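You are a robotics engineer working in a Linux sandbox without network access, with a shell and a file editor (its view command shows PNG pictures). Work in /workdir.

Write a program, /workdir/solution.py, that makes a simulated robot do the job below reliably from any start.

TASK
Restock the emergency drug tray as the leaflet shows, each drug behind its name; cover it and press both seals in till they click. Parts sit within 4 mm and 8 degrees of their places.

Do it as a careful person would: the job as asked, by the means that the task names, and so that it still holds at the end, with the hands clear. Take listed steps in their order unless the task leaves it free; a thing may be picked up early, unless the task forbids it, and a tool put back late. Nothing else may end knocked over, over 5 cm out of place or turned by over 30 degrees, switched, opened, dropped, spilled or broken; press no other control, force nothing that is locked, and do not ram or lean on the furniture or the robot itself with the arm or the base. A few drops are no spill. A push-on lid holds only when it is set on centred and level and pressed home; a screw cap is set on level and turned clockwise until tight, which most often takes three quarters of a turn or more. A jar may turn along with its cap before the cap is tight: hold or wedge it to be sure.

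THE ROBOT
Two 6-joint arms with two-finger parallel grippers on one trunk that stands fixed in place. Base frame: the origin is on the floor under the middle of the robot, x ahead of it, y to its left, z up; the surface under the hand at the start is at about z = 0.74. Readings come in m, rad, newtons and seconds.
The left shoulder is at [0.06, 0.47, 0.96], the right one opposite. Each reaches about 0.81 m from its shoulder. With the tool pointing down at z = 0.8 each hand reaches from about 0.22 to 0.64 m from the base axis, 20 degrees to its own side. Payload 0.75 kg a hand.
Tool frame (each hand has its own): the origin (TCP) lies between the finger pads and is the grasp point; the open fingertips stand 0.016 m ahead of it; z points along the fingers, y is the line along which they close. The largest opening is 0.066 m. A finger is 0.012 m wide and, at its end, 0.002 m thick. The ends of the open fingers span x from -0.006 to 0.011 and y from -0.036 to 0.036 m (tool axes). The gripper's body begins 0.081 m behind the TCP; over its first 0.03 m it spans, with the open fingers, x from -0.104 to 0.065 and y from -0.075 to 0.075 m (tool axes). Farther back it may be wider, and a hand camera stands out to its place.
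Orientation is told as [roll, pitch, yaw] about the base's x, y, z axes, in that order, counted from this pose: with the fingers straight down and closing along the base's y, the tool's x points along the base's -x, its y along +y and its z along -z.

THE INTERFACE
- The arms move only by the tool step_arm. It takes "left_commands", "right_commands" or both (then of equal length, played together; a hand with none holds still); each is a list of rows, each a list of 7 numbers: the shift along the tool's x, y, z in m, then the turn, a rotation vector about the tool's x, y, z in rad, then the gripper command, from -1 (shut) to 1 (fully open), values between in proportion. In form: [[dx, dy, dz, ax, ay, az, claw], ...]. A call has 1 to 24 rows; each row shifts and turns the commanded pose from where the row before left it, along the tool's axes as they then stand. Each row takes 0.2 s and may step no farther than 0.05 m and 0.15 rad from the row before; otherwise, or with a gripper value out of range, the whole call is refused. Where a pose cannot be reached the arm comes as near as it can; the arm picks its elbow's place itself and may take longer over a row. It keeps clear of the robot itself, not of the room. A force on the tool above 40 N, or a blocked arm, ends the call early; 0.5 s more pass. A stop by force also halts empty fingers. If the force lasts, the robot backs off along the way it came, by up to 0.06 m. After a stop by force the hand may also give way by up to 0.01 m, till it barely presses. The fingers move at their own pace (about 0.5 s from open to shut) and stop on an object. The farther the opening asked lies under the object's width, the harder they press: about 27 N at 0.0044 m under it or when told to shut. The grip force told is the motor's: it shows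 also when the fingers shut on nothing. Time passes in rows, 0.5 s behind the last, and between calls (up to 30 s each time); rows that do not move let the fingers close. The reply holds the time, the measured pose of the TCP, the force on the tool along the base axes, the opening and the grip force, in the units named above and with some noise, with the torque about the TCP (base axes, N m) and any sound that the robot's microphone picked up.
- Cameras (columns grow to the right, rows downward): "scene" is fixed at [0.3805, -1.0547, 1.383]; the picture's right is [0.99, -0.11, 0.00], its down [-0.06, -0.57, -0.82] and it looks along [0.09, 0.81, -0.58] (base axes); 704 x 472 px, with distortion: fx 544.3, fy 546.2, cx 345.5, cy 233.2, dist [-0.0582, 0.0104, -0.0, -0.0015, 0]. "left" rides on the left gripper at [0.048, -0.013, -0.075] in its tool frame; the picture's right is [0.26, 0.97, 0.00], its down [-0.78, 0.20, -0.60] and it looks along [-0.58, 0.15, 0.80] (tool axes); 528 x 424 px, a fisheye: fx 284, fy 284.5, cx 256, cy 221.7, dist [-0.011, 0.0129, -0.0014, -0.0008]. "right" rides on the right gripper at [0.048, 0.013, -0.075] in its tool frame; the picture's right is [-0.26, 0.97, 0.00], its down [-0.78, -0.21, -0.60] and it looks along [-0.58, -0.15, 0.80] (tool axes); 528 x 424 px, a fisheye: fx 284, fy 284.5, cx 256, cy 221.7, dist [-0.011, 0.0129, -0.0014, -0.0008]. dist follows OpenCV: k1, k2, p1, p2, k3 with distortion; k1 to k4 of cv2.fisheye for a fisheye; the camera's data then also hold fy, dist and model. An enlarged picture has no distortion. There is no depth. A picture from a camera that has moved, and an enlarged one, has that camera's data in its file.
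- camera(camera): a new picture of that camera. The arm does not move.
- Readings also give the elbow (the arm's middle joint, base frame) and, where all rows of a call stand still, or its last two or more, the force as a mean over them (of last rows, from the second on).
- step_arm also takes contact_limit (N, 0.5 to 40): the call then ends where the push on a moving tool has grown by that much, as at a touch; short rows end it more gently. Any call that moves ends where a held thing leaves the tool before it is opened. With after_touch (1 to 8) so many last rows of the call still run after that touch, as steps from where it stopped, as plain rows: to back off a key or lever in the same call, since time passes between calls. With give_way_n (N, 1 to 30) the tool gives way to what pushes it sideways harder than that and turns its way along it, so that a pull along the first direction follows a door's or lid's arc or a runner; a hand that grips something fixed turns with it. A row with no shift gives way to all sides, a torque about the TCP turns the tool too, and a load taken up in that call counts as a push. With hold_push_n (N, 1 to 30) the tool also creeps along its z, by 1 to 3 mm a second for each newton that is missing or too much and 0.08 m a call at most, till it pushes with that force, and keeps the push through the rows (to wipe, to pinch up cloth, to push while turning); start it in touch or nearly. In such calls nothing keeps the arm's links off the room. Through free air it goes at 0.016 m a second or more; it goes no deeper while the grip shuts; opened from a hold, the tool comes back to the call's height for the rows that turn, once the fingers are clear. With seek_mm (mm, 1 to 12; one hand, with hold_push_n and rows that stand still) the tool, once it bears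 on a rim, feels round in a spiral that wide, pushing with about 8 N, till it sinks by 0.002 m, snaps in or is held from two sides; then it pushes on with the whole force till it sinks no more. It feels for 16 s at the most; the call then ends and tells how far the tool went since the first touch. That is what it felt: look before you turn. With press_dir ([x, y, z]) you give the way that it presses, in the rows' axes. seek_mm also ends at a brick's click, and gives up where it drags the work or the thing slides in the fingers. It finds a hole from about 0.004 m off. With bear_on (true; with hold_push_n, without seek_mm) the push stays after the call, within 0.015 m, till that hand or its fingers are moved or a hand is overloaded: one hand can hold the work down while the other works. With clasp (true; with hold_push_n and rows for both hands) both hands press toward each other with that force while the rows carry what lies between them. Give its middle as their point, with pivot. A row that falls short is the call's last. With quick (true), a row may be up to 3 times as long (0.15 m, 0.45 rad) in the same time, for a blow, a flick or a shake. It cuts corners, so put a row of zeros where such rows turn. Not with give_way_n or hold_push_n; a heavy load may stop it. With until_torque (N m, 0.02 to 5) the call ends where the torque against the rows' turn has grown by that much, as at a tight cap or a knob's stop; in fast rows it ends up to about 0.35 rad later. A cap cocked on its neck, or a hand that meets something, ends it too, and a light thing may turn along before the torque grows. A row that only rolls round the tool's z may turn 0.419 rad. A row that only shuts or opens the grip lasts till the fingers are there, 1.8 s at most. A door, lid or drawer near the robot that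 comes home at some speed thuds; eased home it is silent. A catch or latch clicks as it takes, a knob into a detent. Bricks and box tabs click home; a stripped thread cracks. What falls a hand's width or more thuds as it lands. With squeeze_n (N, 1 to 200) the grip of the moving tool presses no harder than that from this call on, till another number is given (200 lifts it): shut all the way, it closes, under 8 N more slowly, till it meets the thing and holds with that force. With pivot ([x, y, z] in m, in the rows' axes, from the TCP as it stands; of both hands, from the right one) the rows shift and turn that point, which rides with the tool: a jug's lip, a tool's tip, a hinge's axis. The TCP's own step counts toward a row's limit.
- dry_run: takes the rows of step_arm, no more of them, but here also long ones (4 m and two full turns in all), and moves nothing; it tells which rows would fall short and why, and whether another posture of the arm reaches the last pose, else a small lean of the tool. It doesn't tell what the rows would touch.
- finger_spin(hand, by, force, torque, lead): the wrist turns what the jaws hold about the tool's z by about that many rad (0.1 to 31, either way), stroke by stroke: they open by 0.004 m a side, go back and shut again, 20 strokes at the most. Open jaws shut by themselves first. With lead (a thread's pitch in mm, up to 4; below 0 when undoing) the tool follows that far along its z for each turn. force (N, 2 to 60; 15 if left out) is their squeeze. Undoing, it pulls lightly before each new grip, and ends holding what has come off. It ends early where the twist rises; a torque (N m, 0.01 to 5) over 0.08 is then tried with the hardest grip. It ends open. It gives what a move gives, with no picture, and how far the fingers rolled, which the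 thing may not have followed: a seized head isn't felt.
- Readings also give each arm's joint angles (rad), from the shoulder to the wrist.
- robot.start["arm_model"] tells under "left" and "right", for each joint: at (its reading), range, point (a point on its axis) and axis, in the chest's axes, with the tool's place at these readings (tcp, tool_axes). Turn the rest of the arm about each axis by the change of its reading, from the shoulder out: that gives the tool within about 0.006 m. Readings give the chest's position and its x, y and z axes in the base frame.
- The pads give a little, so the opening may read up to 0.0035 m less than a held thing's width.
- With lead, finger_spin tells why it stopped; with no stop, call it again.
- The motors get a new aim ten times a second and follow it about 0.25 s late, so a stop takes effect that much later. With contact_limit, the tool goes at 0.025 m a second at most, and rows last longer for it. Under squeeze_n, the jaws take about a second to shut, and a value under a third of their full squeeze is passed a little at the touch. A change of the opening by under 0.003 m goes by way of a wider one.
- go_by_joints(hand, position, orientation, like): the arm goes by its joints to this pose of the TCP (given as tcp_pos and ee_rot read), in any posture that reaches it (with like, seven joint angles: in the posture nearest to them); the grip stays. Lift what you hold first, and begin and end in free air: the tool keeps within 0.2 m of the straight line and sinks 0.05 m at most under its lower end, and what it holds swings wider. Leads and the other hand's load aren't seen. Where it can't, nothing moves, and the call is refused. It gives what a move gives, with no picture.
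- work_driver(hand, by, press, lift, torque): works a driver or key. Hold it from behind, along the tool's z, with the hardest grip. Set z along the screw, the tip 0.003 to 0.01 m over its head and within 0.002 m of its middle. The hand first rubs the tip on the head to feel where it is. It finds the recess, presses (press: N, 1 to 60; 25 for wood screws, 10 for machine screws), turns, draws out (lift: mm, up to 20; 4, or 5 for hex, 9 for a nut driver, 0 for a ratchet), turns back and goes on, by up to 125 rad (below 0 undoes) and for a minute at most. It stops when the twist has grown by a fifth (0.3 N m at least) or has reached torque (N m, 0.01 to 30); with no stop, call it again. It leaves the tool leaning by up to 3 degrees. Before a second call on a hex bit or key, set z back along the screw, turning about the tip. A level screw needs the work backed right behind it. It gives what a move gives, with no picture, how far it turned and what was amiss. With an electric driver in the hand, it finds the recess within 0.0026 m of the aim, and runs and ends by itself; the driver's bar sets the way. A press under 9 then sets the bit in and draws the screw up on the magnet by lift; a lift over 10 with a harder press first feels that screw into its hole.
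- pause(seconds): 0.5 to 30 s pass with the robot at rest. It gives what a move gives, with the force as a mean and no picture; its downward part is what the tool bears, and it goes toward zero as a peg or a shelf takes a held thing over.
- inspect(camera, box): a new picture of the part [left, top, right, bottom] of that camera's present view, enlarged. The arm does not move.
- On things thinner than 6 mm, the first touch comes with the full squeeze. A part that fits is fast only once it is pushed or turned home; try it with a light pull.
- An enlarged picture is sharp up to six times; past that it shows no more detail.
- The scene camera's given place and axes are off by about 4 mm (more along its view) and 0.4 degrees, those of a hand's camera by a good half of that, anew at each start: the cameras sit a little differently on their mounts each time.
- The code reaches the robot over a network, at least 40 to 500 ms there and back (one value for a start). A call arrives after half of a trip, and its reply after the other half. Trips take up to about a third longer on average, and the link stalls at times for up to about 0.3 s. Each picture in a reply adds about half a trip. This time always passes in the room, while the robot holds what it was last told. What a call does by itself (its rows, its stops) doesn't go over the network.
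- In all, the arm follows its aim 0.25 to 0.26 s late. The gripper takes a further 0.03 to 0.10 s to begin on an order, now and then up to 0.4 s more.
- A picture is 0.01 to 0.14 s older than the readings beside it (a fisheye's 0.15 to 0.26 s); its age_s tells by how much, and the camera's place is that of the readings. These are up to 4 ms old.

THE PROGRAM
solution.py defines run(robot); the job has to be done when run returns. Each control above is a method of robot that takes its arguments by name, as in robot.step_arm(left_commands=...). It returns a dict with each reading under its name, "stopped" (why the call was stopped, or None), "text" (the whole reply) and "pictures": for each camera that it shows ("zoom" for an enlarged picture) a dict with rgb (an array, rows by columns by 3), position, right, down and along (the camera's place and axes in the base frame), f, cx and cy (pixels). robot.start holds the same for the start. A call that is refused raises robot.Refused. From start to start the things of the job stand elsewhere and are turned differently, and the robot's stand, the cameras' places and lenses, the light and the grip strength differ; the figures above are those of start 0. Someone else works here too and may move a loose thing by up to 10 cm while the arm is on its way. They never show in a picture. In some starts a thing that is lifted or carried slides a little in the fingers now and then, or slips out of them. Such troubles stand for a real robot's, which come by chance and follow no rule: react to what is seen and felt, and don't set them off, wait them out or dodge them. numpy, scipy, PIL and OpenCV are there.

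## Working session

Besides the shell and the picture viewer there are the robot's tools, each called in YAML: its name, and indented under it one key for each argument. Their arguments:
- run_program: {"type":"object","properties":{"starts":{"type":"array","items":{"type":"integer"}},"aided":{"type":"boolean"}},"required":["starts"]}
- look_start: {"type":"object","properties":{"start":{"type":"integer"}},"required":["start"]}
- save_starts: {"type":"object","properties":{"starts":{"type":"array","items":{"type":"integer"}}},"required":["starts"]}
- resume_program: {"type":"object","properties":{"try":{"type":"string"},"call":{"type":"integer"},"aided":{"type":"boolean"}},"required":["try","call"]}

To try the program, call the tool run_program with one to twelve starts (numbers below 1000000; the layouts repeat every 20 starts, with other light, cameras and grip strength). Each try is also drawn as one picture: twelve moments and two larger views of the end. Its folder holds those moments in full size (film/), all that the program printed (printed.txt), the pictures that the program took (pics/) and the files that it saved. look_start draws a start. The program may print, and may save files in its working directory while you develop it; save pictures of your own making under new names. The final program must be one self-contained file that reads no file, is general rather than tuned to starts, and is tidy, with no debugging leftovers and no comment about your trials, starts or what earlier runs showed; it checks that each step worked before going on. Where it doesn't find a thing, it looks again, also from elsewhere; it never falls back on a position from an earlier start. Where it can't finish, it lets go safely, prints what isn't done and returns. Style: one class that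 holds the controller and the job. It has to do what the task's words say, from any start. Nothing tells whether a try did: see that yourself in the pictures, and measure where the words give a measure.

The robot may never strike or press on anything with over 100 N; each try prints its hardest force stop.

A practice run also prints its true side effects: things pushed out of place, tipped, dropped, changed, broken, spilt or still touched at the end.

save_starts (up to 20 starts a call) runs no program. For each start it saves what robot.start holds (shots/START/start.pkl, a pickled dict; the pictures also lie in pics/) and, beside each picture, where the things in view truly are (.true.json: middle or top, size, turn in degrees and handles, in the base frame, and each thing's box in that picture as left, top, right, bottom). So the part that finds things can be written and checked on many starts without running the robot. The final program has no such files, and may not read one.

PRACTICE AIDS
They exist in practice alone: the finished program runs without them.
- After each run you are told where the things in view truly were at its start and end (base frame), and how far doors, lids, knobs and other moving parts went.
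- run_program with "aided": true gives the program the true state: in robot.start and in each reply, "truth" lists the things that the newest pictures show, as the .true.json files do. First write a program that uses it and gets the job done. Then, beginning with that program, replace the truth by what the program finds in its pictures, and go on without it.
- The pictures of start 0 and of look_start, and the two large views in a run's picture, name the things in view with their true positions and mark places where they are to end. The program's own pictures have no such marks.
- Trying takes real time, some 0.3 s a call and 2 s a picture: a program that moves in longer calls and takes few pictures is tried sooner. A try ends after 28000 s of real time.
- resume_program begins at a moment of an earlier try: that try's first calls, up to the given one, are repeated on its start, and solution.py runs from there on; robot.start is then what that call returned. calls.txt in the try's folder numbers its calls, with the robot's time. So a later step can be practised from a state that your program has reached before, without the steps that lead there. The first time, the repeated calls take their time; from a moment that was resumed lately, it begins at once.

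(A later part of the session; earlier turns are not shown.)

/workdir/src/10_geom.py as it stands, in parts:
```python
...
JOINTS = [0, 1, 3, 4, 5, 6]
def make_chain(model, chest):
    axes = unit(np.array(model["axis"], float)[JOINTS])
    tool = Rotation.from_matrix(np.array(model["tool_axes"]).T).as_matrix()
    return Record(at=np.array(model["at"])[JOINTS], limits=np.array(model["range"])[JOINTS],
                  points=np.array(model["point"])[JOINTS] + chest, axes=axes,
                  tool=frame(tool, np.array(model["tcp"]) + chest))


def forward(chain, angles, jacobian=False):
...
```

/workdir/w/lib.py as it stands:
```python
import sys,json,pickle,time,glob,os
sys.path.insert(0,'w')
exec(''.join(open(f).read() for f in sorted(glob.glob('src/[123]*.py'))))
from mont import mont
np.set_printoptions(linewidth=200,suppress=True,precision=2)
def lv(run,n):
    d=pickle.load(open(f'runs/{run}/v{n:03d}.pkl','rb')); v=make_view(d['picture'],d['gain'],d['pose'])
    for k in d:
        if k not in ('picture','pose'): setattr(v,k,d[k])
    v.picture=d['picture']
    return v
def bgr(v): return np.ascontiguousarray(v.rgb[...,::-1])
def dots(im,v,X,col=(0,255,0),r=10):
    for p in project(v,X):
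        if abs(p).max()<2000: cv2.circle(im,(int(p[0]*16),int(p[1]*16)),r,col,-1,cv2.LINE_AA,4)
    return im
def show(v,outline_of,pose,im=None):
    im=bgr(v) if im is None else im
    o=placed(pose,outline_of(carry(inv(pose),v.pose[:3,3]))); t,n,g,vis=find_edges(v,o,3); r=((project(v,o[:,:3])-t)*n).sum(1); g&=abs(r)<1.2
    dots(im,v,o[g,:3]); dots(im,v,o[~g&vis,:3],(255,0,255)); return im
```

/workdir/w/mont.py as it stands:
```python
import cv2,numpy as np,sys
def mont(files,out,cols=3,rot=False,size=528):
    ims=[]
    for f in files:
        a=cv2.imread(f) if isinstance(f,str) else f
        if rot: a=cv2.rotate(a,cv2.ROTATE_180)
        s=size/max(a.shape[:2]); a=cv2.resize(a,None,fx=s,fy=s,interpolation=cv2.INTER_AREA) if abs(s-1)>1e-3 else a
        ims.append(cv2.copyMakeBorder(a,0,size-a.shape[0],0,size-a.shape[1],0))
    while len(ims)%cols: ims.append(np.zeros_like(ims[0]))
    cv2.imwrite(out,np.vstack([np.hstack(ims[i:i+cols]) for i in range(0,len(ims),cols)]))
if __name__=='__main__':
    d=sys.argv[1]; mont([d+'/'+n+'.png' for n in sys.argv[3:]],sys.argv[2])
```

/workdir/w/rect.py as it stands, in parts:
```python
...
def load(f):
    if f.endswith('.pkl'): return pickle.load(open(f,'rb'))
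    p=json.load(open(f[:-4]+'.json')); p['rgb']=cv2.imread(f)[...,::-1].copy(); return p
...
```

View /workdir/w/a.png

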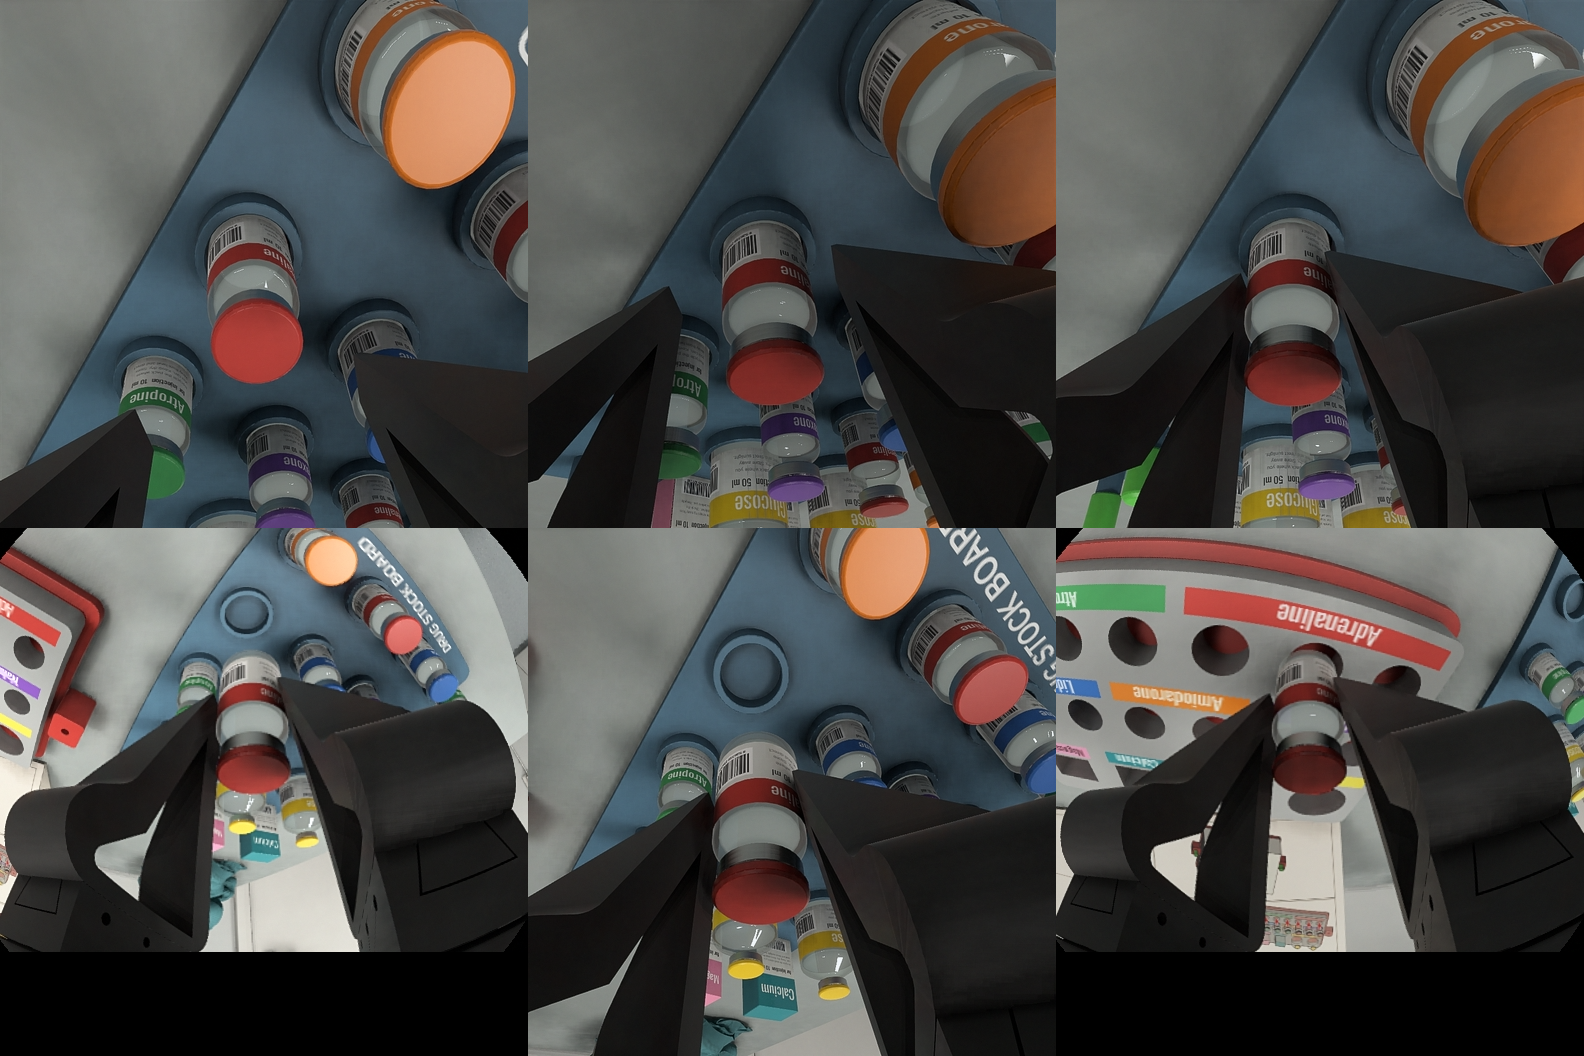

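View /workdir/w/c.png

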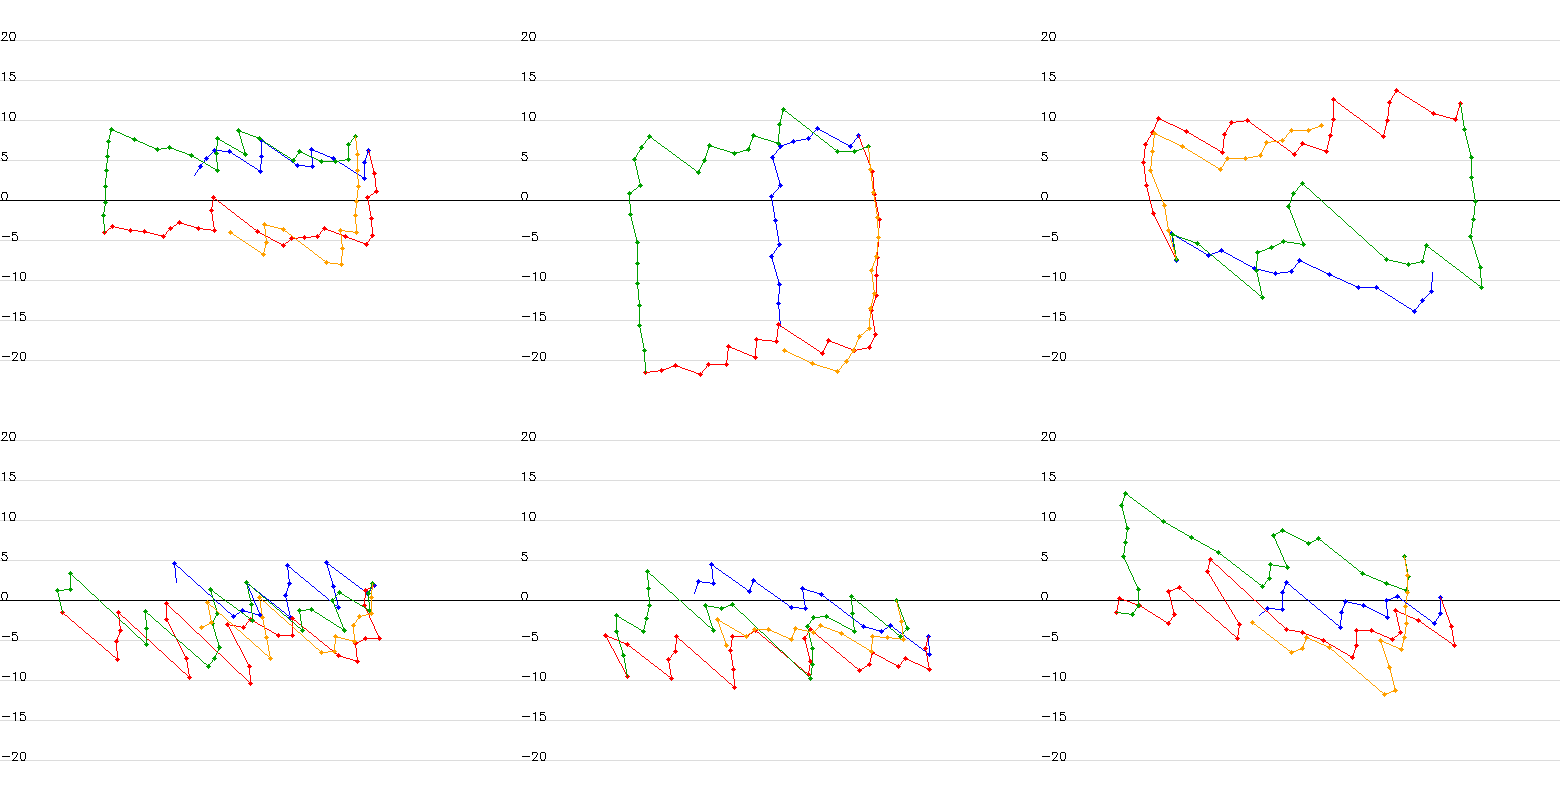

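```bash
cd /workdir; python3 - <<'EOF'
exec(open('w/lib.py').read())
A=pickle.load(open('runs/006_start0/log.pkl','rb')); ch=make_chain(A[0]['arm_model']['right'],np.array([0,0,.96]))
L=[d for d in A if d['tag']=='ramp']
np.set_printoptions(formatter={'float':lambda x:'%5.1f'%x})
qp=None
for d in L[16:62]:
    q=d['right']['q']; c=d['right']['cmd']; T,Jm=forward(ch,q,True)
    tau=-Jm.T@np.r_[d['right_contact_force'],d['right_wrist_torque']]
    qj=np.array(d['right_joint angles'])[JOINTS]
    if qp is not None: print('dq',(qj-qp)*1e3,'c-q',(c-qj)*1e3,'tau*10',tau*10)
    qp=qj
EOF
```

```text
dq [  0.0   0.0   0.0  -2.0  -3.0  -1.0] c-q [ -0.6  -3.0   4.2  -2.4  -7.0  -5.2] tau*10 [  0.0   0.8   0.4  -1.3  -0.8  -1.0]
dq [  0.0   0.0   0.0   0.0   0.0  -6.0] c-q [ -2.6  -5.5   6.7  -4.4  -9.0  -1.2] tau*10 [  2.2   0.9  10.1  -0.7   5.6  -0.9]
dq [  0.0   0.0   0.0  -2.0  -4.0   0.0] c-q [ -4.6  -8.0   9.2  -4.4  -7.0  -3.2] tau*10 [  4.9   5.2  17.1   0.1   8.7  -0.5]
dq [ -2.0   0.0   2.0   0.0  -1.0   0.0] c-q [ -4.6 -10.5   9.7  -6.4  -8.0  -5.2] tau*10 [ -2.8   1.2  17.9  -2.2  10.8  -0.8]
dq [ -3.0   0.0   4.0   0.0  -2.0  -3.0] c-q [ -3.6 -13.0   8.2  -8.4  -8.0  -4.2] tau*10 [ -0.3   1.0  21.7  -1.6  13.2  -0.9]
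dq [ -2.0   0.0   5.0  -8.0  -7.0  -2.0] c-q [ -3.6 -15.5   5.7  -2.4  -3.0  -4.2] tau*10 [  1.8   0.4  23.1  -1.2  14.0  -0.9]
dq [ -2.0  -2.0   0.0   0.0   0.0   0.0] c-q [ -3.6 -16.0   8.2  -4.4  -5.0  -6.2] tau*10 [ -2.5  -2.6  21.1  -2.2  14.2  -0.7]
dq [ -1.0   0.0   0.0   0.0   2.0  -2.0] c-q [ -4.6 -18.5  10.7  -6.4  -9.0  -6.2] tau*10 [ -3.2 -10.8  16.2  -2.3  14.3  -0.9]
dq [  0.0  -2.0   2.0  -7.0  -2.0   0.0] c-q [ -6.6 -19.0  11.2  -1.4  -9.0  -8.2] tau*10 [  2.2  -6.3  19.9  -0.5  14.1  -0.4]
dq [ -2.0  -3.0   8.0   0.0  -7.0  -3.0] c-q [ -6.6 -18.5   5.7  -3.4  -4.0  -7.2] tau*10 [  2.7  -3.4  21.0  -0.6  13.8  -0.8]
dq [ -4.0   0.0   0.0   0.0   0.0  -5.0] c-q [ -4.6 -21.0   8.2  -5.4  -6.0  -4.2] tau*10 [ -3.4  -4.0  19.7  -1.4  13.6  -0.2]
dq [ -7.0  -7.0   4.0   0.0  -2.0  -9.0] c-q [  0.4 -16.5   6.7  -7.4  -6.0   2.8] tau*10 [  4.1  -2.4  22.1   0.7  14.2  -0.1]
dq [  0.0  -2.0   1.0   0.0  -3.0   0.0] c-q [ -1.6 -17.0   8.2  -9.4  -5.0   0.8] tau*10 [ -1.5  -6.2  21.0  -1.5  14.6  -0.6]
dq [  0.0  -2.0   2.0  -9.0   0.0  -2.0] c-q [ -3.6 -17.5   8.7  -2.4  -7.0   0.8] tau*10 [ -3.4  -8.8  15.1  -2.2  12.7  -0.5]
dq [ -3.0   0.0   0.0   0.0   1.0   0.0] c-q [ -2.6 -20.0  11.2  -4.4 -10.0  -1.2] tau*10 [ -1.1  -3.9  17.9  -1.1  13.2  -0.3]
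dq [ -2.0  -3.0   5.0   0.0  -8.0  -3.0] c-q [ -2.6 -19.5   8.7  -6.4  -4.0  -0.2] tau*10 [ -5.1  -5.3  22.2  -2.1  14.8  -0.5]
dq [ -2.0   0.0   2.0   0.0   0.0  -2.0] c-q [ -2.6 -22.0   9.2  -8.4  -6.0  -0.2] tau*10 [ -0.9  -3.8  19.0  -1.0  12.9  -0.6]
dq [  0.0  -4.0   0.0  -9.0   0.0   0.0] c-q [ -4.6 -20.5  11.7  -1.4  -8.0  -2.2] tau*10 [  0.1  -2.3  20.0  -0.9  13.8  -0.4]
dq [ -3.0  -2.0   0.0   0.0   0.0   0.0] c-q [ -3.6 -21.0  14.2  -3.4 -10.0  -4.2] tau*10 [ -2.7  -6.2  15.8  -1.8  12.4  -0.9]
dq [ -2.0  -3.0   7.0   0.0  -9.0  -5.0] c-q [ -3.6 -20.5   9.7  -5.4  -3.0  -1.2] tau*10 [ -1.2  -3.6  21.6  -1.0  14.0  -0.5]
dq [ -2.0   0.0   2.0   0.0   0.0  -4.0] c-q [ -3.6 -23.0  10.2  -7.4  -5.0   0.8] tau*10 [  0.7  -2.4  23.1  -0.0  14.6  -0.2]
dq [ -1.0  -4.0   2.0  -7.0   0.0   0.0] c-q [ -4.6 -21.5  10.7  -2.4  -7.0  -1.2] tau*10 [ -2.0 -10.0  13.8  -1.2  11.8  -0.2]
dq [  0.0   0.0   0.0  -2.0   0.0   4.0] c-q [ -2.6 -19.0   8.2   1.6  -5.0  -3.2] tau*10 [  2.3 -11.3  12.7   0.5  10.6   0.4]
dq [  0.0   0.0   1.0   2.0   0.0   0.0] c-q [ -0.6 -16.5   4.7   1.6  -3.0  -1.2] tau*10 [  1.0 -10.2  16.0   1.0  12.2   0.5]
dq [  0.0  -1.0   0.0   0.0   0.0   0.0] c-q [  1.4 -13.0   2.2   3.6  -1.0   0.8] tau*10 [ -1.6  -1.5  20.5  -0.5  12.3   0.1]
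dq [  0.0   0.0   0.0  11.0   3.0  -2.0] c-q [  3.4 -10.5  -0.3  -5.4  -2.0   4.8] tau*10 [ -0.2  -6.3   1.1  -0.3   3.1  -0.5]
dq [  0.0   0.0   0.0   0.0   0.0   0.0] c-q [  5.4  -8.0  -2.8  -3.4  -0.0   6.8] tau*10 [  0.2  -7.4  -0.8  -0.1   2.0  -0.0]
dq [  1.0   0.0   0.0   0.0   0.0   0.0] c-q [  6.4  -5.5  -5.3  -1.4   2.0   8.8] tau*10 [  7.0  -2.9   5.0   2.5   3.9   0.5]
dq [  0.0   0.0   0.0  10.0   2.0   0.0] c-q [  8.4  -3.0  -7.8  -9.4   2.0  10.8] tau*10 [  5.7  -5.0 -10.8   2.4  -4.5   0.4]
dq [  4.0   0.0   0.0   0.0   0.0   0.0] c-q [  6.4  -0.5 -10.3  -7.4   4.0  12.8] tau*10 [  2.1  -6.7 -14.9   1.9  -6.9   1.0]
dq [  3.0   0.0  -7.0   0.0   9.0   7.0] c-q [  5.4   2.0  -5.8  -5.4  -3.0   7.8] tau*10 [  3.6  -4.2 -19.1   2.2 -10.3   0.8]
dq [  0.0   0.0  -1.0   0.0   2.0   2.0] c-q [  7.4   4.5  -7.3  -3.4  -3.0   7.8] tau*10 [  4.1  -0.9 -17.2   1.9 -10.1   0.5]
dq [  4.0   1.0  -2.0   0.0   0.0   5.0] c-q [  5.4   5.9  -7.7  -1.4  -1.1   4.8] tau*10 [  4.1  -7.5 -24.9   2.5 -13.5   0.7]
dq [  3.0   0.0  -2.0   0.0   0.0   5.0] c-q [  4.4   8.4  -8.2   0.6   0.9   1.8] tau*10 [  2.1  -7.0 -25.7   1.8 -13.9   0.6]
dq [  0.0   7.0 -12.0   5.0  12.0   2.0] c-q [  6.4   4.0   1.2  -2.4  -9.0   1.8] tau*10 [ -2.5  -1.0 -19.8   0.4 -12.1   0.5]
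dq [  0.0   2.0  -2.0   0.0   0.0   0.0] c-q [  8.4   4.4   0.8  -0.3  -7.1   3.8] tau*10 [ -2.0  -5.3 -17.3   0.4  -9.7   0.2]
dq [  4.0   0.0   0.0   0.0   0.0   0.0] c-q [  6.4   6.9  -1.7   1.6  -5.0   5.8] tau*10 [  1.2   2.6 -10.8   1.4  -8.5   0.7]
dq [  0.0   4.0   0.0   7.0   2.0   0.0] c-q [  8.4   5.5  -4.3  -3.4  -5.0   7.8] tau*10 [  0.1  -7.6 -25.4   1.6 -13.3   0.6]
dq [  3.0   3.0  -3.0   0.0   0.0   2.0] c-q [  7.4   5.0  -3.7  -1.4  -3.0   7.8] tau*10 [ -1.5  -7.2 -25.6   1.4 -14.0   1.0]
dq [  6.0   0.0   0.0   0.0   0.0   5.0] c-q [  3.4   7.4  -6.2   0.6  -1.1   4.8] tau*10 [ -0.4  -2.4 -20.9   0.6 -12.5   0.5]
dq [  0.0   4.0  -2.0   6.0   5.0   2.0] c-q [  5.4   6.0  -6.8  -3.4  -4.0   4.8] tau*10 [  4.5  -2.6 -19.9   2.7 -11.8   0.7]
dq [  3.0   0.0   0.0   0.0   0.0   3.0] c-q [  4.4   8.4  -9.2  -1.4  -2.1   3.8] tau*10 [  3.2  -4.4 -21.4   1.9 -12.4   0.7]
dq [  2.0   1.0   0.0   0.0   0.0   5.0] c-q [  4.4  10.0 -11.8   0.6  -0.0   0.8] tau*10 [  0.8  -7.3 -24.8   1.0 -14.0   0.2]
dq [  2.0   6.0  -9.0   3.0   7.0   2.0] c-q [  4.4   6.4  -5.2  -0.4  -5.1   0.8] tau*10 [  2.8  -4.4 -21.6   2.5 -11.9   0.6]
dq [  0.0   3.0  -3.0   2.0   2.0   0.0] c-q [  6.4   5.9  -4.7  -0.4  -5.1   2.8] tau*10 [ -0.8  -2.9 -20.5   1.1 -12.6   0.5]
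```

```bash
cd /workdir && ls -la . src w runs && cat src/10_geom.py
```

```text
.:
total 68
drwxr-xr-x  8 agent agent  4096 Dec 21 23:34 .
drwxr-xr-x 22 root  root   4096 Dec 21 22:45 ..
drwxr-xr-x  2 agent agent  4096 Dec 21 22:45 pics
drwxr-xr-x  9 agent agent  4096 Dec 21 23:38 runs
drwxr-xr-x 22 agent agent  4096 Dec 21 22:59 shots
-rw-r--r--  1 agent agent 29480 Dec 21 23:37 solution.py
drwxr-xr-x  2 agent agent  4096 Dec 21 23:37 src
drwxr-xr-x  3 agent agent  4096 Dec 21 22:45 start0
drwxr-xr-x  2 agent agent  4096 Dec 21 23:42 w

runs:
total 36
drwxr-xr-x 9 agent agent 4096 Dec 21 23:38 .
drwxr-xr-x 8 agent agent 4096 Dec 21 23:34 ..
drwxr-xr-x 4 agent agent 4096 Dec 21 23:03 002_start0
drwxr-xr-x 4 agent agent 4096 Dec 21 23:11 003_start0
drwxr-xr-x 4 agent agent 4096 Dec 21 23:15 004_start0
drwxr-xr-x 4 agent agent 4096 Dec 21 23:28 005_start0
drwxr-xr-x 4 agent agent 4096 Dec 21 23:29 005_start1
drwxr-xr-x 4 agent agent 4096 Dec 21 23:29 005_start2
drwxr-xr-x 4 agent agent 4096 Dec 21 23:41 006_start0

src:
total 36
drwxr-xr-x 2 agent agent  4096 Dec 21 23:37 .
drwxr-xr-x 8 agent agent  4096 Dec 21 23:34 ..
-rw-r--r-- 1 agent agent  3178 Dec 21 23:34 10_geom.py
-rw-r--r-- 1 agent agent 13403 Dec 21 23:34 20_vision.py
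-rw-r--r-- 1 agent agent  7660 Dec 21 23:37 40_ctl.py

w:
total 13352
drwxr-xr-x 2 agent agent    4096 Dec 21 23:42 .
drwxr-xr-x 8 agent agent    4096 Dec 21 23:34 ..
-rw-r--r-- 1 agent agent 2086597 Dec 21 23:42 a.png
-rw-r--r-- 1 agent agent     562 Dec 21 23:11 an1.py
-rw-r--r-- 1 agent agent     540 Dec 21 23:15 an2.py
-rw-r--r-- 1 agent agent    1385 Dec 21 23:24 an3.py
-rw-r--r-- 1 agent agent    1671 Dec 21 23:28 an4.py
-rw-r--r-- 1 agent agent    1739 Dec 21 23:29 an5.py
-rw-r--r-- 1 agent agent    1128 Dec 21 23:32 an6.py
-rw-r--r-- 1 agent agent 2044908 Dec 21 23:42 b.png
-rw-r--r-- 1 agent agent    3036 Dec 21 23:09 base.py
-rw-r--r-- 1 agent agent   42806 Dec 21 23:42 c.png
-rw-r--r-- 1 agent agent    2709 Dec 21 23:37 dev.py
-rw-r--r-- 1 agent agent    2530 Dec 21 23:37 exp.py
-rw-r--r-- 1 agent agent    1226 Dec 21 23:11 kin.py
-rw-r--r-- 1 agent agent     966 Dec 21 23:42 lib.py
-rw-r--r-- 1 agent agent     652 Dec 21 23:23 mont.py
-rw-r--r-- 1 agent agent    1503 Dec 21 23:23 rect.py
-rw-r--r-- 1 agent agent 1923513 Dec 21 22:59 scenes0.png
-rw-r--r-- 1 agent agent 1846975 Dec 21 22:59 scenes12.png
-rw-r--r-- 1 agent agent 1830688 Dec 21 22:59 scenes16.png
-rw-r--r-- 1 agent agent 1954272 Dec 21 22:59 scenes4.png
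-rw-r--r-- 1 agent agent 1854240 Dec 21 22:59 scenes8.png
-rw-r--r-- 1 agent agent     970 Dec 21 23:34 t1.py
-rw-r--r-- 1 agent agent    6051 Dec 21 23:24 vis.py
from types import SimpleNamespace as Record

import cv2
import numpy as np
from scipy.optimize import least_squares
from scipy.spatial.transform import Rotation

MM = 1e-3
DEG = np.pi / 180
UP = np.array([0.0, 0.0, 1.0])
DOWNWARD = np.diag([-1.0, 1.0, -1.0])


# ---------------------------------------------------------------- frames

def frame(rotation=None, at=(0, 0, 0)):
    pose = np.eye(4)
    pose[:3, 3] = at
    if rotation is not None:
        pose[:3, :3] = rotation
    return pose


def shift(x=0.0, y=0.0, z=0.0):
    return frame(at=(x, y, z))


def inv(pose):
    return frame(pose[:3, :3].T, -pose[:3, :3].T @ pose[:3, 3])


def carry(pose, points):
    return np.asarray(points) @ pose[:3, :3].T + pose[:3, 3]


def twist(x):
    return frame(cv2.Rodrigues(np.asarray(x[3:], float))[0], x[:3])


def untwist(pose):
    return np.r_[pose[:3, 3], Rotation.from_matrix(pose[:3, :3]).as_rotvec()]


def yawed(angle, at=(0, 0, 0)):
    return twist([*at, 0, 0, angle])


def yaw_of(pose):
    return np.arctan2(pose[1, 0], pose[0, 0])


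def lean_of(pose):
    return np.arccos(np.clip(pose[2, 2], -1, 1))


def wrap(angle, period=2 * np.pi):
    return (angle + period / 2) % period - period / 2


def unit(vectors):
    return vectors / (np.linalg.norm(vectors, axis=-1, keepdims=True) + 1e-12)


def aimed(heading, tilt, at=(0, 0, 0)):
    """Tool pose whose fingers close level and point down, leaning toward the heading."""
    return yawed(heading, at) @ twist([0, 0, 0, 0, -tilt, 0]) @ frame(DOWNWARD)


# ---------------------------------------------------------------- arm model

JOINTS = [0, 1, 3, 4, 5, 6]


def make_chain(model, chest):
    axes = unit(np.array(model["axis"], float)[JOINTS])
    tool = Rotation.from_matrix(np.array(model["tool_axes"]).T).as_matrix()
    return Record(at=np.array(model["at"])[JOINTS], limits=np.array(model["range"])[JOINTS],
                  points=np.array(model["point"])[JOINTS] + chest, axes=axes,
                  tool=frame(tool, np.array(model["tcp"]) + chest))


def forward(chain, angles, jacobian=False):
    pose, axes, points = np.eye(4), [], []
    for axis, point, angle in zip(chain.axes, chain.points, angles - chain.at):
        axes.append(pose[:3, :3] @ axis)
        points.append(carry(pose, point))
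        turn = cv2.Rodrigues(axis * angle)[0]
        pose = pose @ frame(turn, point - turn @ point)
    pose = pose @ chain.tool
    if jacobian:
        return pose, np.vstack([np.cross(axes, pose[:3, 3] - np.array(points)).T, np.array(axes).T])
    return pose


def inverse(chain, goal, angles):
    """Joint angles near the given ones that reach the goal, and how far they miss it."""
    angles = np.array(angles, float)
    for _ in range(60):
        pose, jacobian = forward(chain, angles, True)
        error = np.r_[goal[:3, 3] - pose[:3, 3], cv2.Rodrigues(goal[:3, :3] @ pose[:3, :3].T)[0].ravel()]
        if np.abs(error).max() < 2e-5:
            break
        step = np.linalg.solve(jacobian.T @ jacobian + 1e-6 * np.eye(6), jacobian.T @ error)
        angles = np.clip(angles + step * min(1, 0.3 / np.abs(step).max()), *chain.limits.T)
    return angles, np.abs(error).max()
```

```bash
cd /workdir && cat src/20_vision.py
```

```text
# ---------------------------------------------------------------- pictures

# Middle hue (degrees), half width of the hue band and least saturation of each colour.
HUES = dict(adrenaline=(2, 14, 0.30), amiodarone=(31, 15, 0.22), glucose=(56, 14, 0.20),
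            atropine=(135, 18, 0.22), calcium=(184, 14, 0.25), lidocaine=(216, 14, 0.35),
            naloxone=(269, 17, 0.25), magnesium=(322, 32, 0.08), seal=(116, 18, 0.30))
DARK, LIGHT, BLACK = (-1, 0, 0), (-2, 0, 0), (-3, 0, 0)


def white_balance(rgb):
    """Channel gains that turn the picture's many grey surfaces neutral."""
    pixels = np.asarray(rgb, np.float32).reshape(-1, 3)[::7]
    pixels = pixels[(pixels.min(1) > 70) & (pixels.max(1) < 248)]
    gain = np.ones(3, np.float32)
    for limit in (0.35, 0.15, 0.08):
        seen = pixels * gain
        grey = seen[np.ptp(seen, axis=1) < limit * seen.max(1)]
        if len(grey) > 200:
            tint = np.median(grey / grey.mean(1, keepdims=True), axis=0)
            gain = gain / tint
    return gain


def make_view(picture, gain, pose):
    rgb = np.asarray(picture["rgb"])
    image = cv2.GaussianBlur(rgb.astype(np.float32), (0, 0), 0.7) * gain
    return Record(rgb=rgb, image=image, pose=pose, model=picture.get("model"), dist=picture.get("dist"),
                  focal=np.array([picture["f"], picture.get("fy", picture["f"])]),
                  centre=np.array([picture["cx"], picture["cy"]]), size=np.array(rgb.shape[1::-1]))


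def fisheye_gain(angle, k):
    return 1 + k[0] * angle ** 2 + k[1] * angle ** 4 + k[2] * angle ** 6 + k[3] * angle ** 8


def project(view, points):
    seen = carry(inv(view.pose), points)
    if view.model == "fisheye":
        radius = np.linalg.norm(seen[..., :2], axis=-1, keepdims=True) + 1e-12
        angle = np.minimum(np.arctan2(radius, seen[..., 2:]), 1.5)
        flat = seen[..., :2] / radius * angle * fisheye_gain(angle, view.dist)
    else:
        flat = seen[..., :2] / np.maximum(seen[..., 2:], MM)
        if view.model == "radial":
            square = np.minimum((flat ** 2).sum(-1, keepdims=True), 2)
            flat = flat * (1 + view.dist[0] * square + view.dist[1] * square ** 2)
    return flat * view.focal + view.centre


def in_picture(view, pixels, margin=4):
    return ((pixels > margin) & (pixels < view.size - 1 - margin)).all(-1)


def sample(view, pixels):
    grid = np.asarray(pixels, np.float32)
    colours = cv2.remap(view.image, grid.reshape(len(grid), -1, 2), None, cv2.INTER_LINEAR)
    return colours.reshape(grid.shape[:-1] + (3,))


def to_hsv(colours):
    flat = np.ascontiguousarray(colours, np.float32).reshape(1, -1, 3)
    return cv2.cvtColor(flat, cv2.COLOR_RGB2HSV).reshape(colours.shape)


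def ramp(value, low, high):
    return np.clip((value - low) / (high - low), 0, 1)


def likeness(hsv, tone):
    """How much each colour looks like the tone, from 0 to 1."""
    hue, width, saturation = tone
    off = np.abs(wrap(hsv[..., 0] - hue, 360))
    return (ramp(off, 1.3 * width + 1e-3, 0.7 * width) * ramp(hsv[..., 1], 0.6 * saturation, saturation + 1e-3)
            * ramp(hsv[..., 2], 35, 55))


def top_view(view, middle, height, span, step):
    """The picture laid onto a level plane: its colours and the place of each of them."""
    ticks = np.arange(-span, span + step / 2, step)
    places = np.stack([*np.meshgrid(middle[0] + ticks, middle[1] + ticks), np.full((len(ticks),) * 2, height)], -1)
    pixels = project(view, places)
    return sample(view, pixels) * in_picture(view, pixels, 1)[..., None], places


# ---------------------------------------------------------------- outlines
# An outline is an array with a row for each edge point: place, direction along the edge,
# direction out of the shape, and the tone that the shape has.

def edge(points, along, outward, tone):
    return np.hstack([np.broadcast_to(np.asarray(part, float), (len(points), 3))
                      for part in (points, along, outward, tone)])


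def arc(middle, radius, tone, first=0.0, last=2 * np.pi, step=2 * MM):
    count = max(10, int((last - first) * radius / step))
    angles = first + (last - first) * (np.arange(count) + 0.5) / count
    outward = np.c_[np.cos(angles), np.sin(angles), np.zeros(count)]
    return edge(np.asarray(middle) + radius * outward, np.cross(UP, outward), outward, tone)


def line(start, end, outward, tone, step=2 * MM):
    start, end = np.asarray(start, float), np.asarray(end, float)
    count = max(3, int(np.linalg.norm(end - start) / step))
    return edge(start + (end - start) * ((np.arange(count) + 0.5) / count)[:, None], unit(end - start), outward, tone)


def rectangle(middle, length, width, tone, step=2 * MM, corner=0.5 * MM):
    half, sides = np.array([length / 2, width / 2, 0]), []
    for outward in np.array([[1, 0, 0], [0, 1, 0], [-1, 0, 0], [0, -1, 0]]):
        along = np.cross(UP, outward) * (half - corner)
        sides.append(line(middle + outward * half - along, middle + outward * half + along, outward, tone, step))
    return np.vstack(sides)


def placed(pose, outline):
    turn = pose[:3, :3].T
    return np.hstack([carry(pose, outline[:, :3]), outline[:, 3:6] @ turn, outline[:, 6:9] @ turn, outline[:, 9:]])


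def cylinder(eye, radius, low, high, tone, parts="top sides foot", step=MM):
    """The silhouette of an upright cylinder, seen from an eye above it."""
    toward = np.arctan2(eye[1], eye[0])
    half = np.arccos(min(radius / max(np.hypot(eye[0], eye[1]), 1e-6), 1))
    pieces = []
    if "top" in parts:
        pieces.append(arc([0, 0, high], radius, tone, toward + half, toward + 2 * np.pi - half, step))
    if half > 0.2 and "foot" in parts:
        pieces.append(arc([0, 0, low], radius, tone, toward - half, toward + half, step))
    if half > 0.2 and "sides" in parts:
        for angle in (toward - half, toward + half):
            outward = np.array([np.cos(angle), np.sin(angle), 0])
            pieces.append(line(radius * outward + low * UP, radius * outward + high * UP, outward, tone, step))
    return np.vstack(pieces) if pieces else np.zeros((0, 12))


def find_edges(view, outline, reach):
    """For each outline point, the matching edge within reach pixels across it."""
    pixels = project(view, outline[:, :3])
    along = unit(project(view, outline[:, :3] + 0.1 * MM * outline[:, 3:6]) - pixels)
    normal = along[:, ::-1] * [1, -1]
    normal *= np.sign(((project(view, outline[:, :3] + 0.1 * MM * outline[:, 6:9]) - pixels) * normal).sum(1))[:, None]
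    offsets = np.arange(-reach - 3.0, reach + 4.0)
    across = pixels[:, None] + offsets[:, None] * normal[:, None]
    profile = sum(sample(view, across + k * along[:, None]) for k in (-1, 0, 1)) / 3
    inner, outer = (profile[:, :-6] + profile[:, 1:-5]) / 2, (profile[:, 6:] + profile[:, 5:-1]) / 2
    a, b = to_hsv(inner), to_hsv(outer)
    tone = outline[:, 9:].T[:, :, None]
    ratio = (inner.sum(2) + 10) / (outer.sum(2) + 10)
    match = np.select(
        [tone[0] == DARK[0], tone[0] == LIGHT[0], tone[0] == BLACK[0]],
        [ramp(ratio, 0.92, 0.75), ramp(ratio, 1.04, 1.2) * ramp(a[..., 1], 0.3, 0.15),
         ramp(ratio, 0.8, 0.55) * ramp(a[..., 2], 95, 70)],
        ramp(likeness(a, tone) - likeness(b, tone), 0.1, 0.6))
    slope = np.linalg.norm(profile[:, 2:] - profile[:, :-2], axis=2)[:, 1:-1]
    before, here, after = slope[:, :-2], slope[:, 1:-1], slope[:, 2:]
    score = (here >= before) * (here > after) * match * ramp(here, 4, 25) * (1 - 0.6 * (offsets[3:-3] / reach) ** 2)
    rows, best = np.arange(len(pixels)), score.argmax(1)
    before, here, after = before[rows, best], here[rows, best], after[rows, best]
    offset = offsets[3 + best] + np.clip(0.5 * (before - after) / np.minimum(before - 2 * here + after, -1e-6), -1, 1)
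    middle = reach + 3
    visible = in_picture(view, pixels)
    visible &= (profile[:, middle - 3:middle + 4].max(axis=(1, 2)) > 62) | (outline[:, 9] == BLACK[0])
    return pixels + offset[:, None] * normal, normal, visible & (score[rows, best] > 0.15), visible


def fit(views, outline_of, start, spread, reaches=(8, 4, 3), about=None):
    """Move a shape from its start pose until its outline lies on the edges in the pictures.

    outline_of gives the outline for an eye in the shape's frame. spread tells how far each of the six
    freedoms may be off, along and around the axes of the frame about (the start pose if left out).
    """
    about = start if about is None else about
    spread, moved = np.asarray(spread, float), np.zeros(6)

    def pose_of(x):
        return about @ twist(x * spread) @ inv(about) @ start

    for reach in reaches:
        pose, found, visible = pose_of(moved), [], 0
        for view in views:
            outline = outline_of(carry(inv(pose), view.pose[:3, 3]))
            if len(outline):
                target, normal, good, shown = find_edges(view, placed(pose, outline), reach)
                found.append((view, outline[good, :3], target[good], normal[good]))
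                visible += shown.sum()
        if sum(len(points) for _, points, _, _ in found) < 8:
            return Record(pose=start, count=0, share=0.0, doubt=spread, strain=0.0)

        def misses(x):
            at = pose_of(x)
            return np.concatenate([((project(view, carry(at, points)) - target) * normal).sum(1)
                                   for view, points, target, normal in found])

        miss = misses(moved)
        jacobian = np.array([(misses(moved + 1e-3 * step) - miss) / 1e-3 for step in np.eye(6)]).T
        for width in np.geomspace(0.7 * reach, max(0.7, 0.2 * reach), 5):
            weight = min(1, 60 / len(miss)) / 0.4 ** 2 / (1 + (miss / width) ** 2) ** 2
            information = jacobian.T @ (weight[:, None] * jacobian) + np.eye(6)
            moved = moved - np.linalg.solve(information, jacobian.T @ (weight * miss) + moved)
            miss = misses(moved)
    count = int((np.abs(miss) < 1.2).sum())
    return Record(pose=pose_of(moved), count=count, share=count / max(visible, 1), strain=np.abs(moved).max(),
                  doubt=np.sqrt(np.diag(np.linalg.inv(information))) * spread)


def find_pattern(view, patches, height, middle, span, count=3):
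    """Likely level poses of a flat pattern of coloured patches (tone, x, y, length, width)."""
    step = 4 * MM
    colours, places = top_view(view, middle, height, span, step)
    hsv = to_hsv(colours)
    maps = {tone: cv2.GaussianBlur(likeness(hsv, tone).astype(np.float32), (0, 0), 1.2) for tone, *_ in patches}
    size, found = len(places), []
    for angle in np.arange(0, 360, 4) * DEG:
        turn, total = yawed(angle)[:2, :2], np.zeros((size, size), np.float32)
        for tone, x, y, length, _ in patches:
            part = np.zeros_like(total)
            spots = np.linspace(-0.4, 0.4, 5) * length
            for spot in spots:
                dx, dy = turn @ [x + spot, y] / step
                part += cv2.warpAffine(maps[tone], np.array([[1, 0, -dx], [0, 1, -dy]]), (size, size))
            total += np.sqrt(part / len(spots))
        row, column = np.unravel_index(total.argmax(), total.shape)
        found.append((total[row, column], angle, places[row, column]))
    poses = []
    for _, angle, place in sorted(found, key=lambda entry: -entry[0]):
        if len(poses) < count and all(abs(wrap(angle - yaw_of(pose))) > 7 * DEG for pose in poses):
            poses.append(yawed(angle, place))
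    return poses


# ---------------------------------------------------------------- the tray
# Its frame lies in the middle of the foam's top, x along the names and y toward the back row.

TABLE = 0.740
FOAM = TABLE + 34 * MM
NAMES = dict(glucose=(-66, 26, 116), calcium=(34, 34, 48), magnesium=(98, 34, 48),
             naloxone=(-84, -26, 76), amiodarone=(0, -26, 76), lidocaine=(84, -26, 76),
             adrenaline=(-63, -78, 118), atropine=(63, -78, 118))
NAME_PATCHES = [(HUES[name], x * MM, y * MM, length * MM, 12 * MM) for name, (x, y, length) in NAMES.items()]
NAME_OUTLINE = np.vstack([rectangle(np.array([x, y, 0.2 * MM]), length, width, tone, 3 * MM)
                          for tone, x, y, length, width in NAME_PATCHES])
POCKETS = [("glucose", -98, 57), ("glucose", -34, 57), ("calcium", 34, 57), ("magnesium", 98, 57),
           ("naloxone", -105, -4), ("naloxone", -63, -4), ("amiodarone", -21, -4), ("amiodarone", 21, -4),
           ("lidocaine", 63, -4), ("lidocaine", 105, -4),
           ("adrenaline", -105, -56), ("adrenaline", -63, -56), ("adrenaline", -21, -56),
           ("atropine", 21, -56), ("atropine", 63, -56), ("atropine", 105, -56)]
LUG = 152 * MM


def pocket_outline(name, x, y):
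    middle = np.array([x, y, 0]) * MM
    if name in ("calcium", "magnesium"):
        return rectangle(middle, 40 * MM, 28 * MM, DARK, 3 * MM)
    return arc(middle, (21.9 if name == "glucose" else 12.8) * MM, DARK, step=3 * MM)


TRAY_OUTLINE = np.vstack([NAME_OUTLINE] + [pocket_outline(*pocket) for pocket in POCKETS])


def search_tray(view, middle, span, spread):
    best = None
    for pose in find_pattern(view, NAME_PATCHES, FOAM, middle, span):
        rough = fit([view], lambda eye: NAME_OUTLINE, pose, spread, (20, 14, 9, 6))
        found = fit([view], lambda eye: TRAY_OUTLINE, rough.pose, spread, (6, 4, 3))
        if best is None or found.count > best.count:
            best = found
        if best.share > 0.7:
            break
    return best
```

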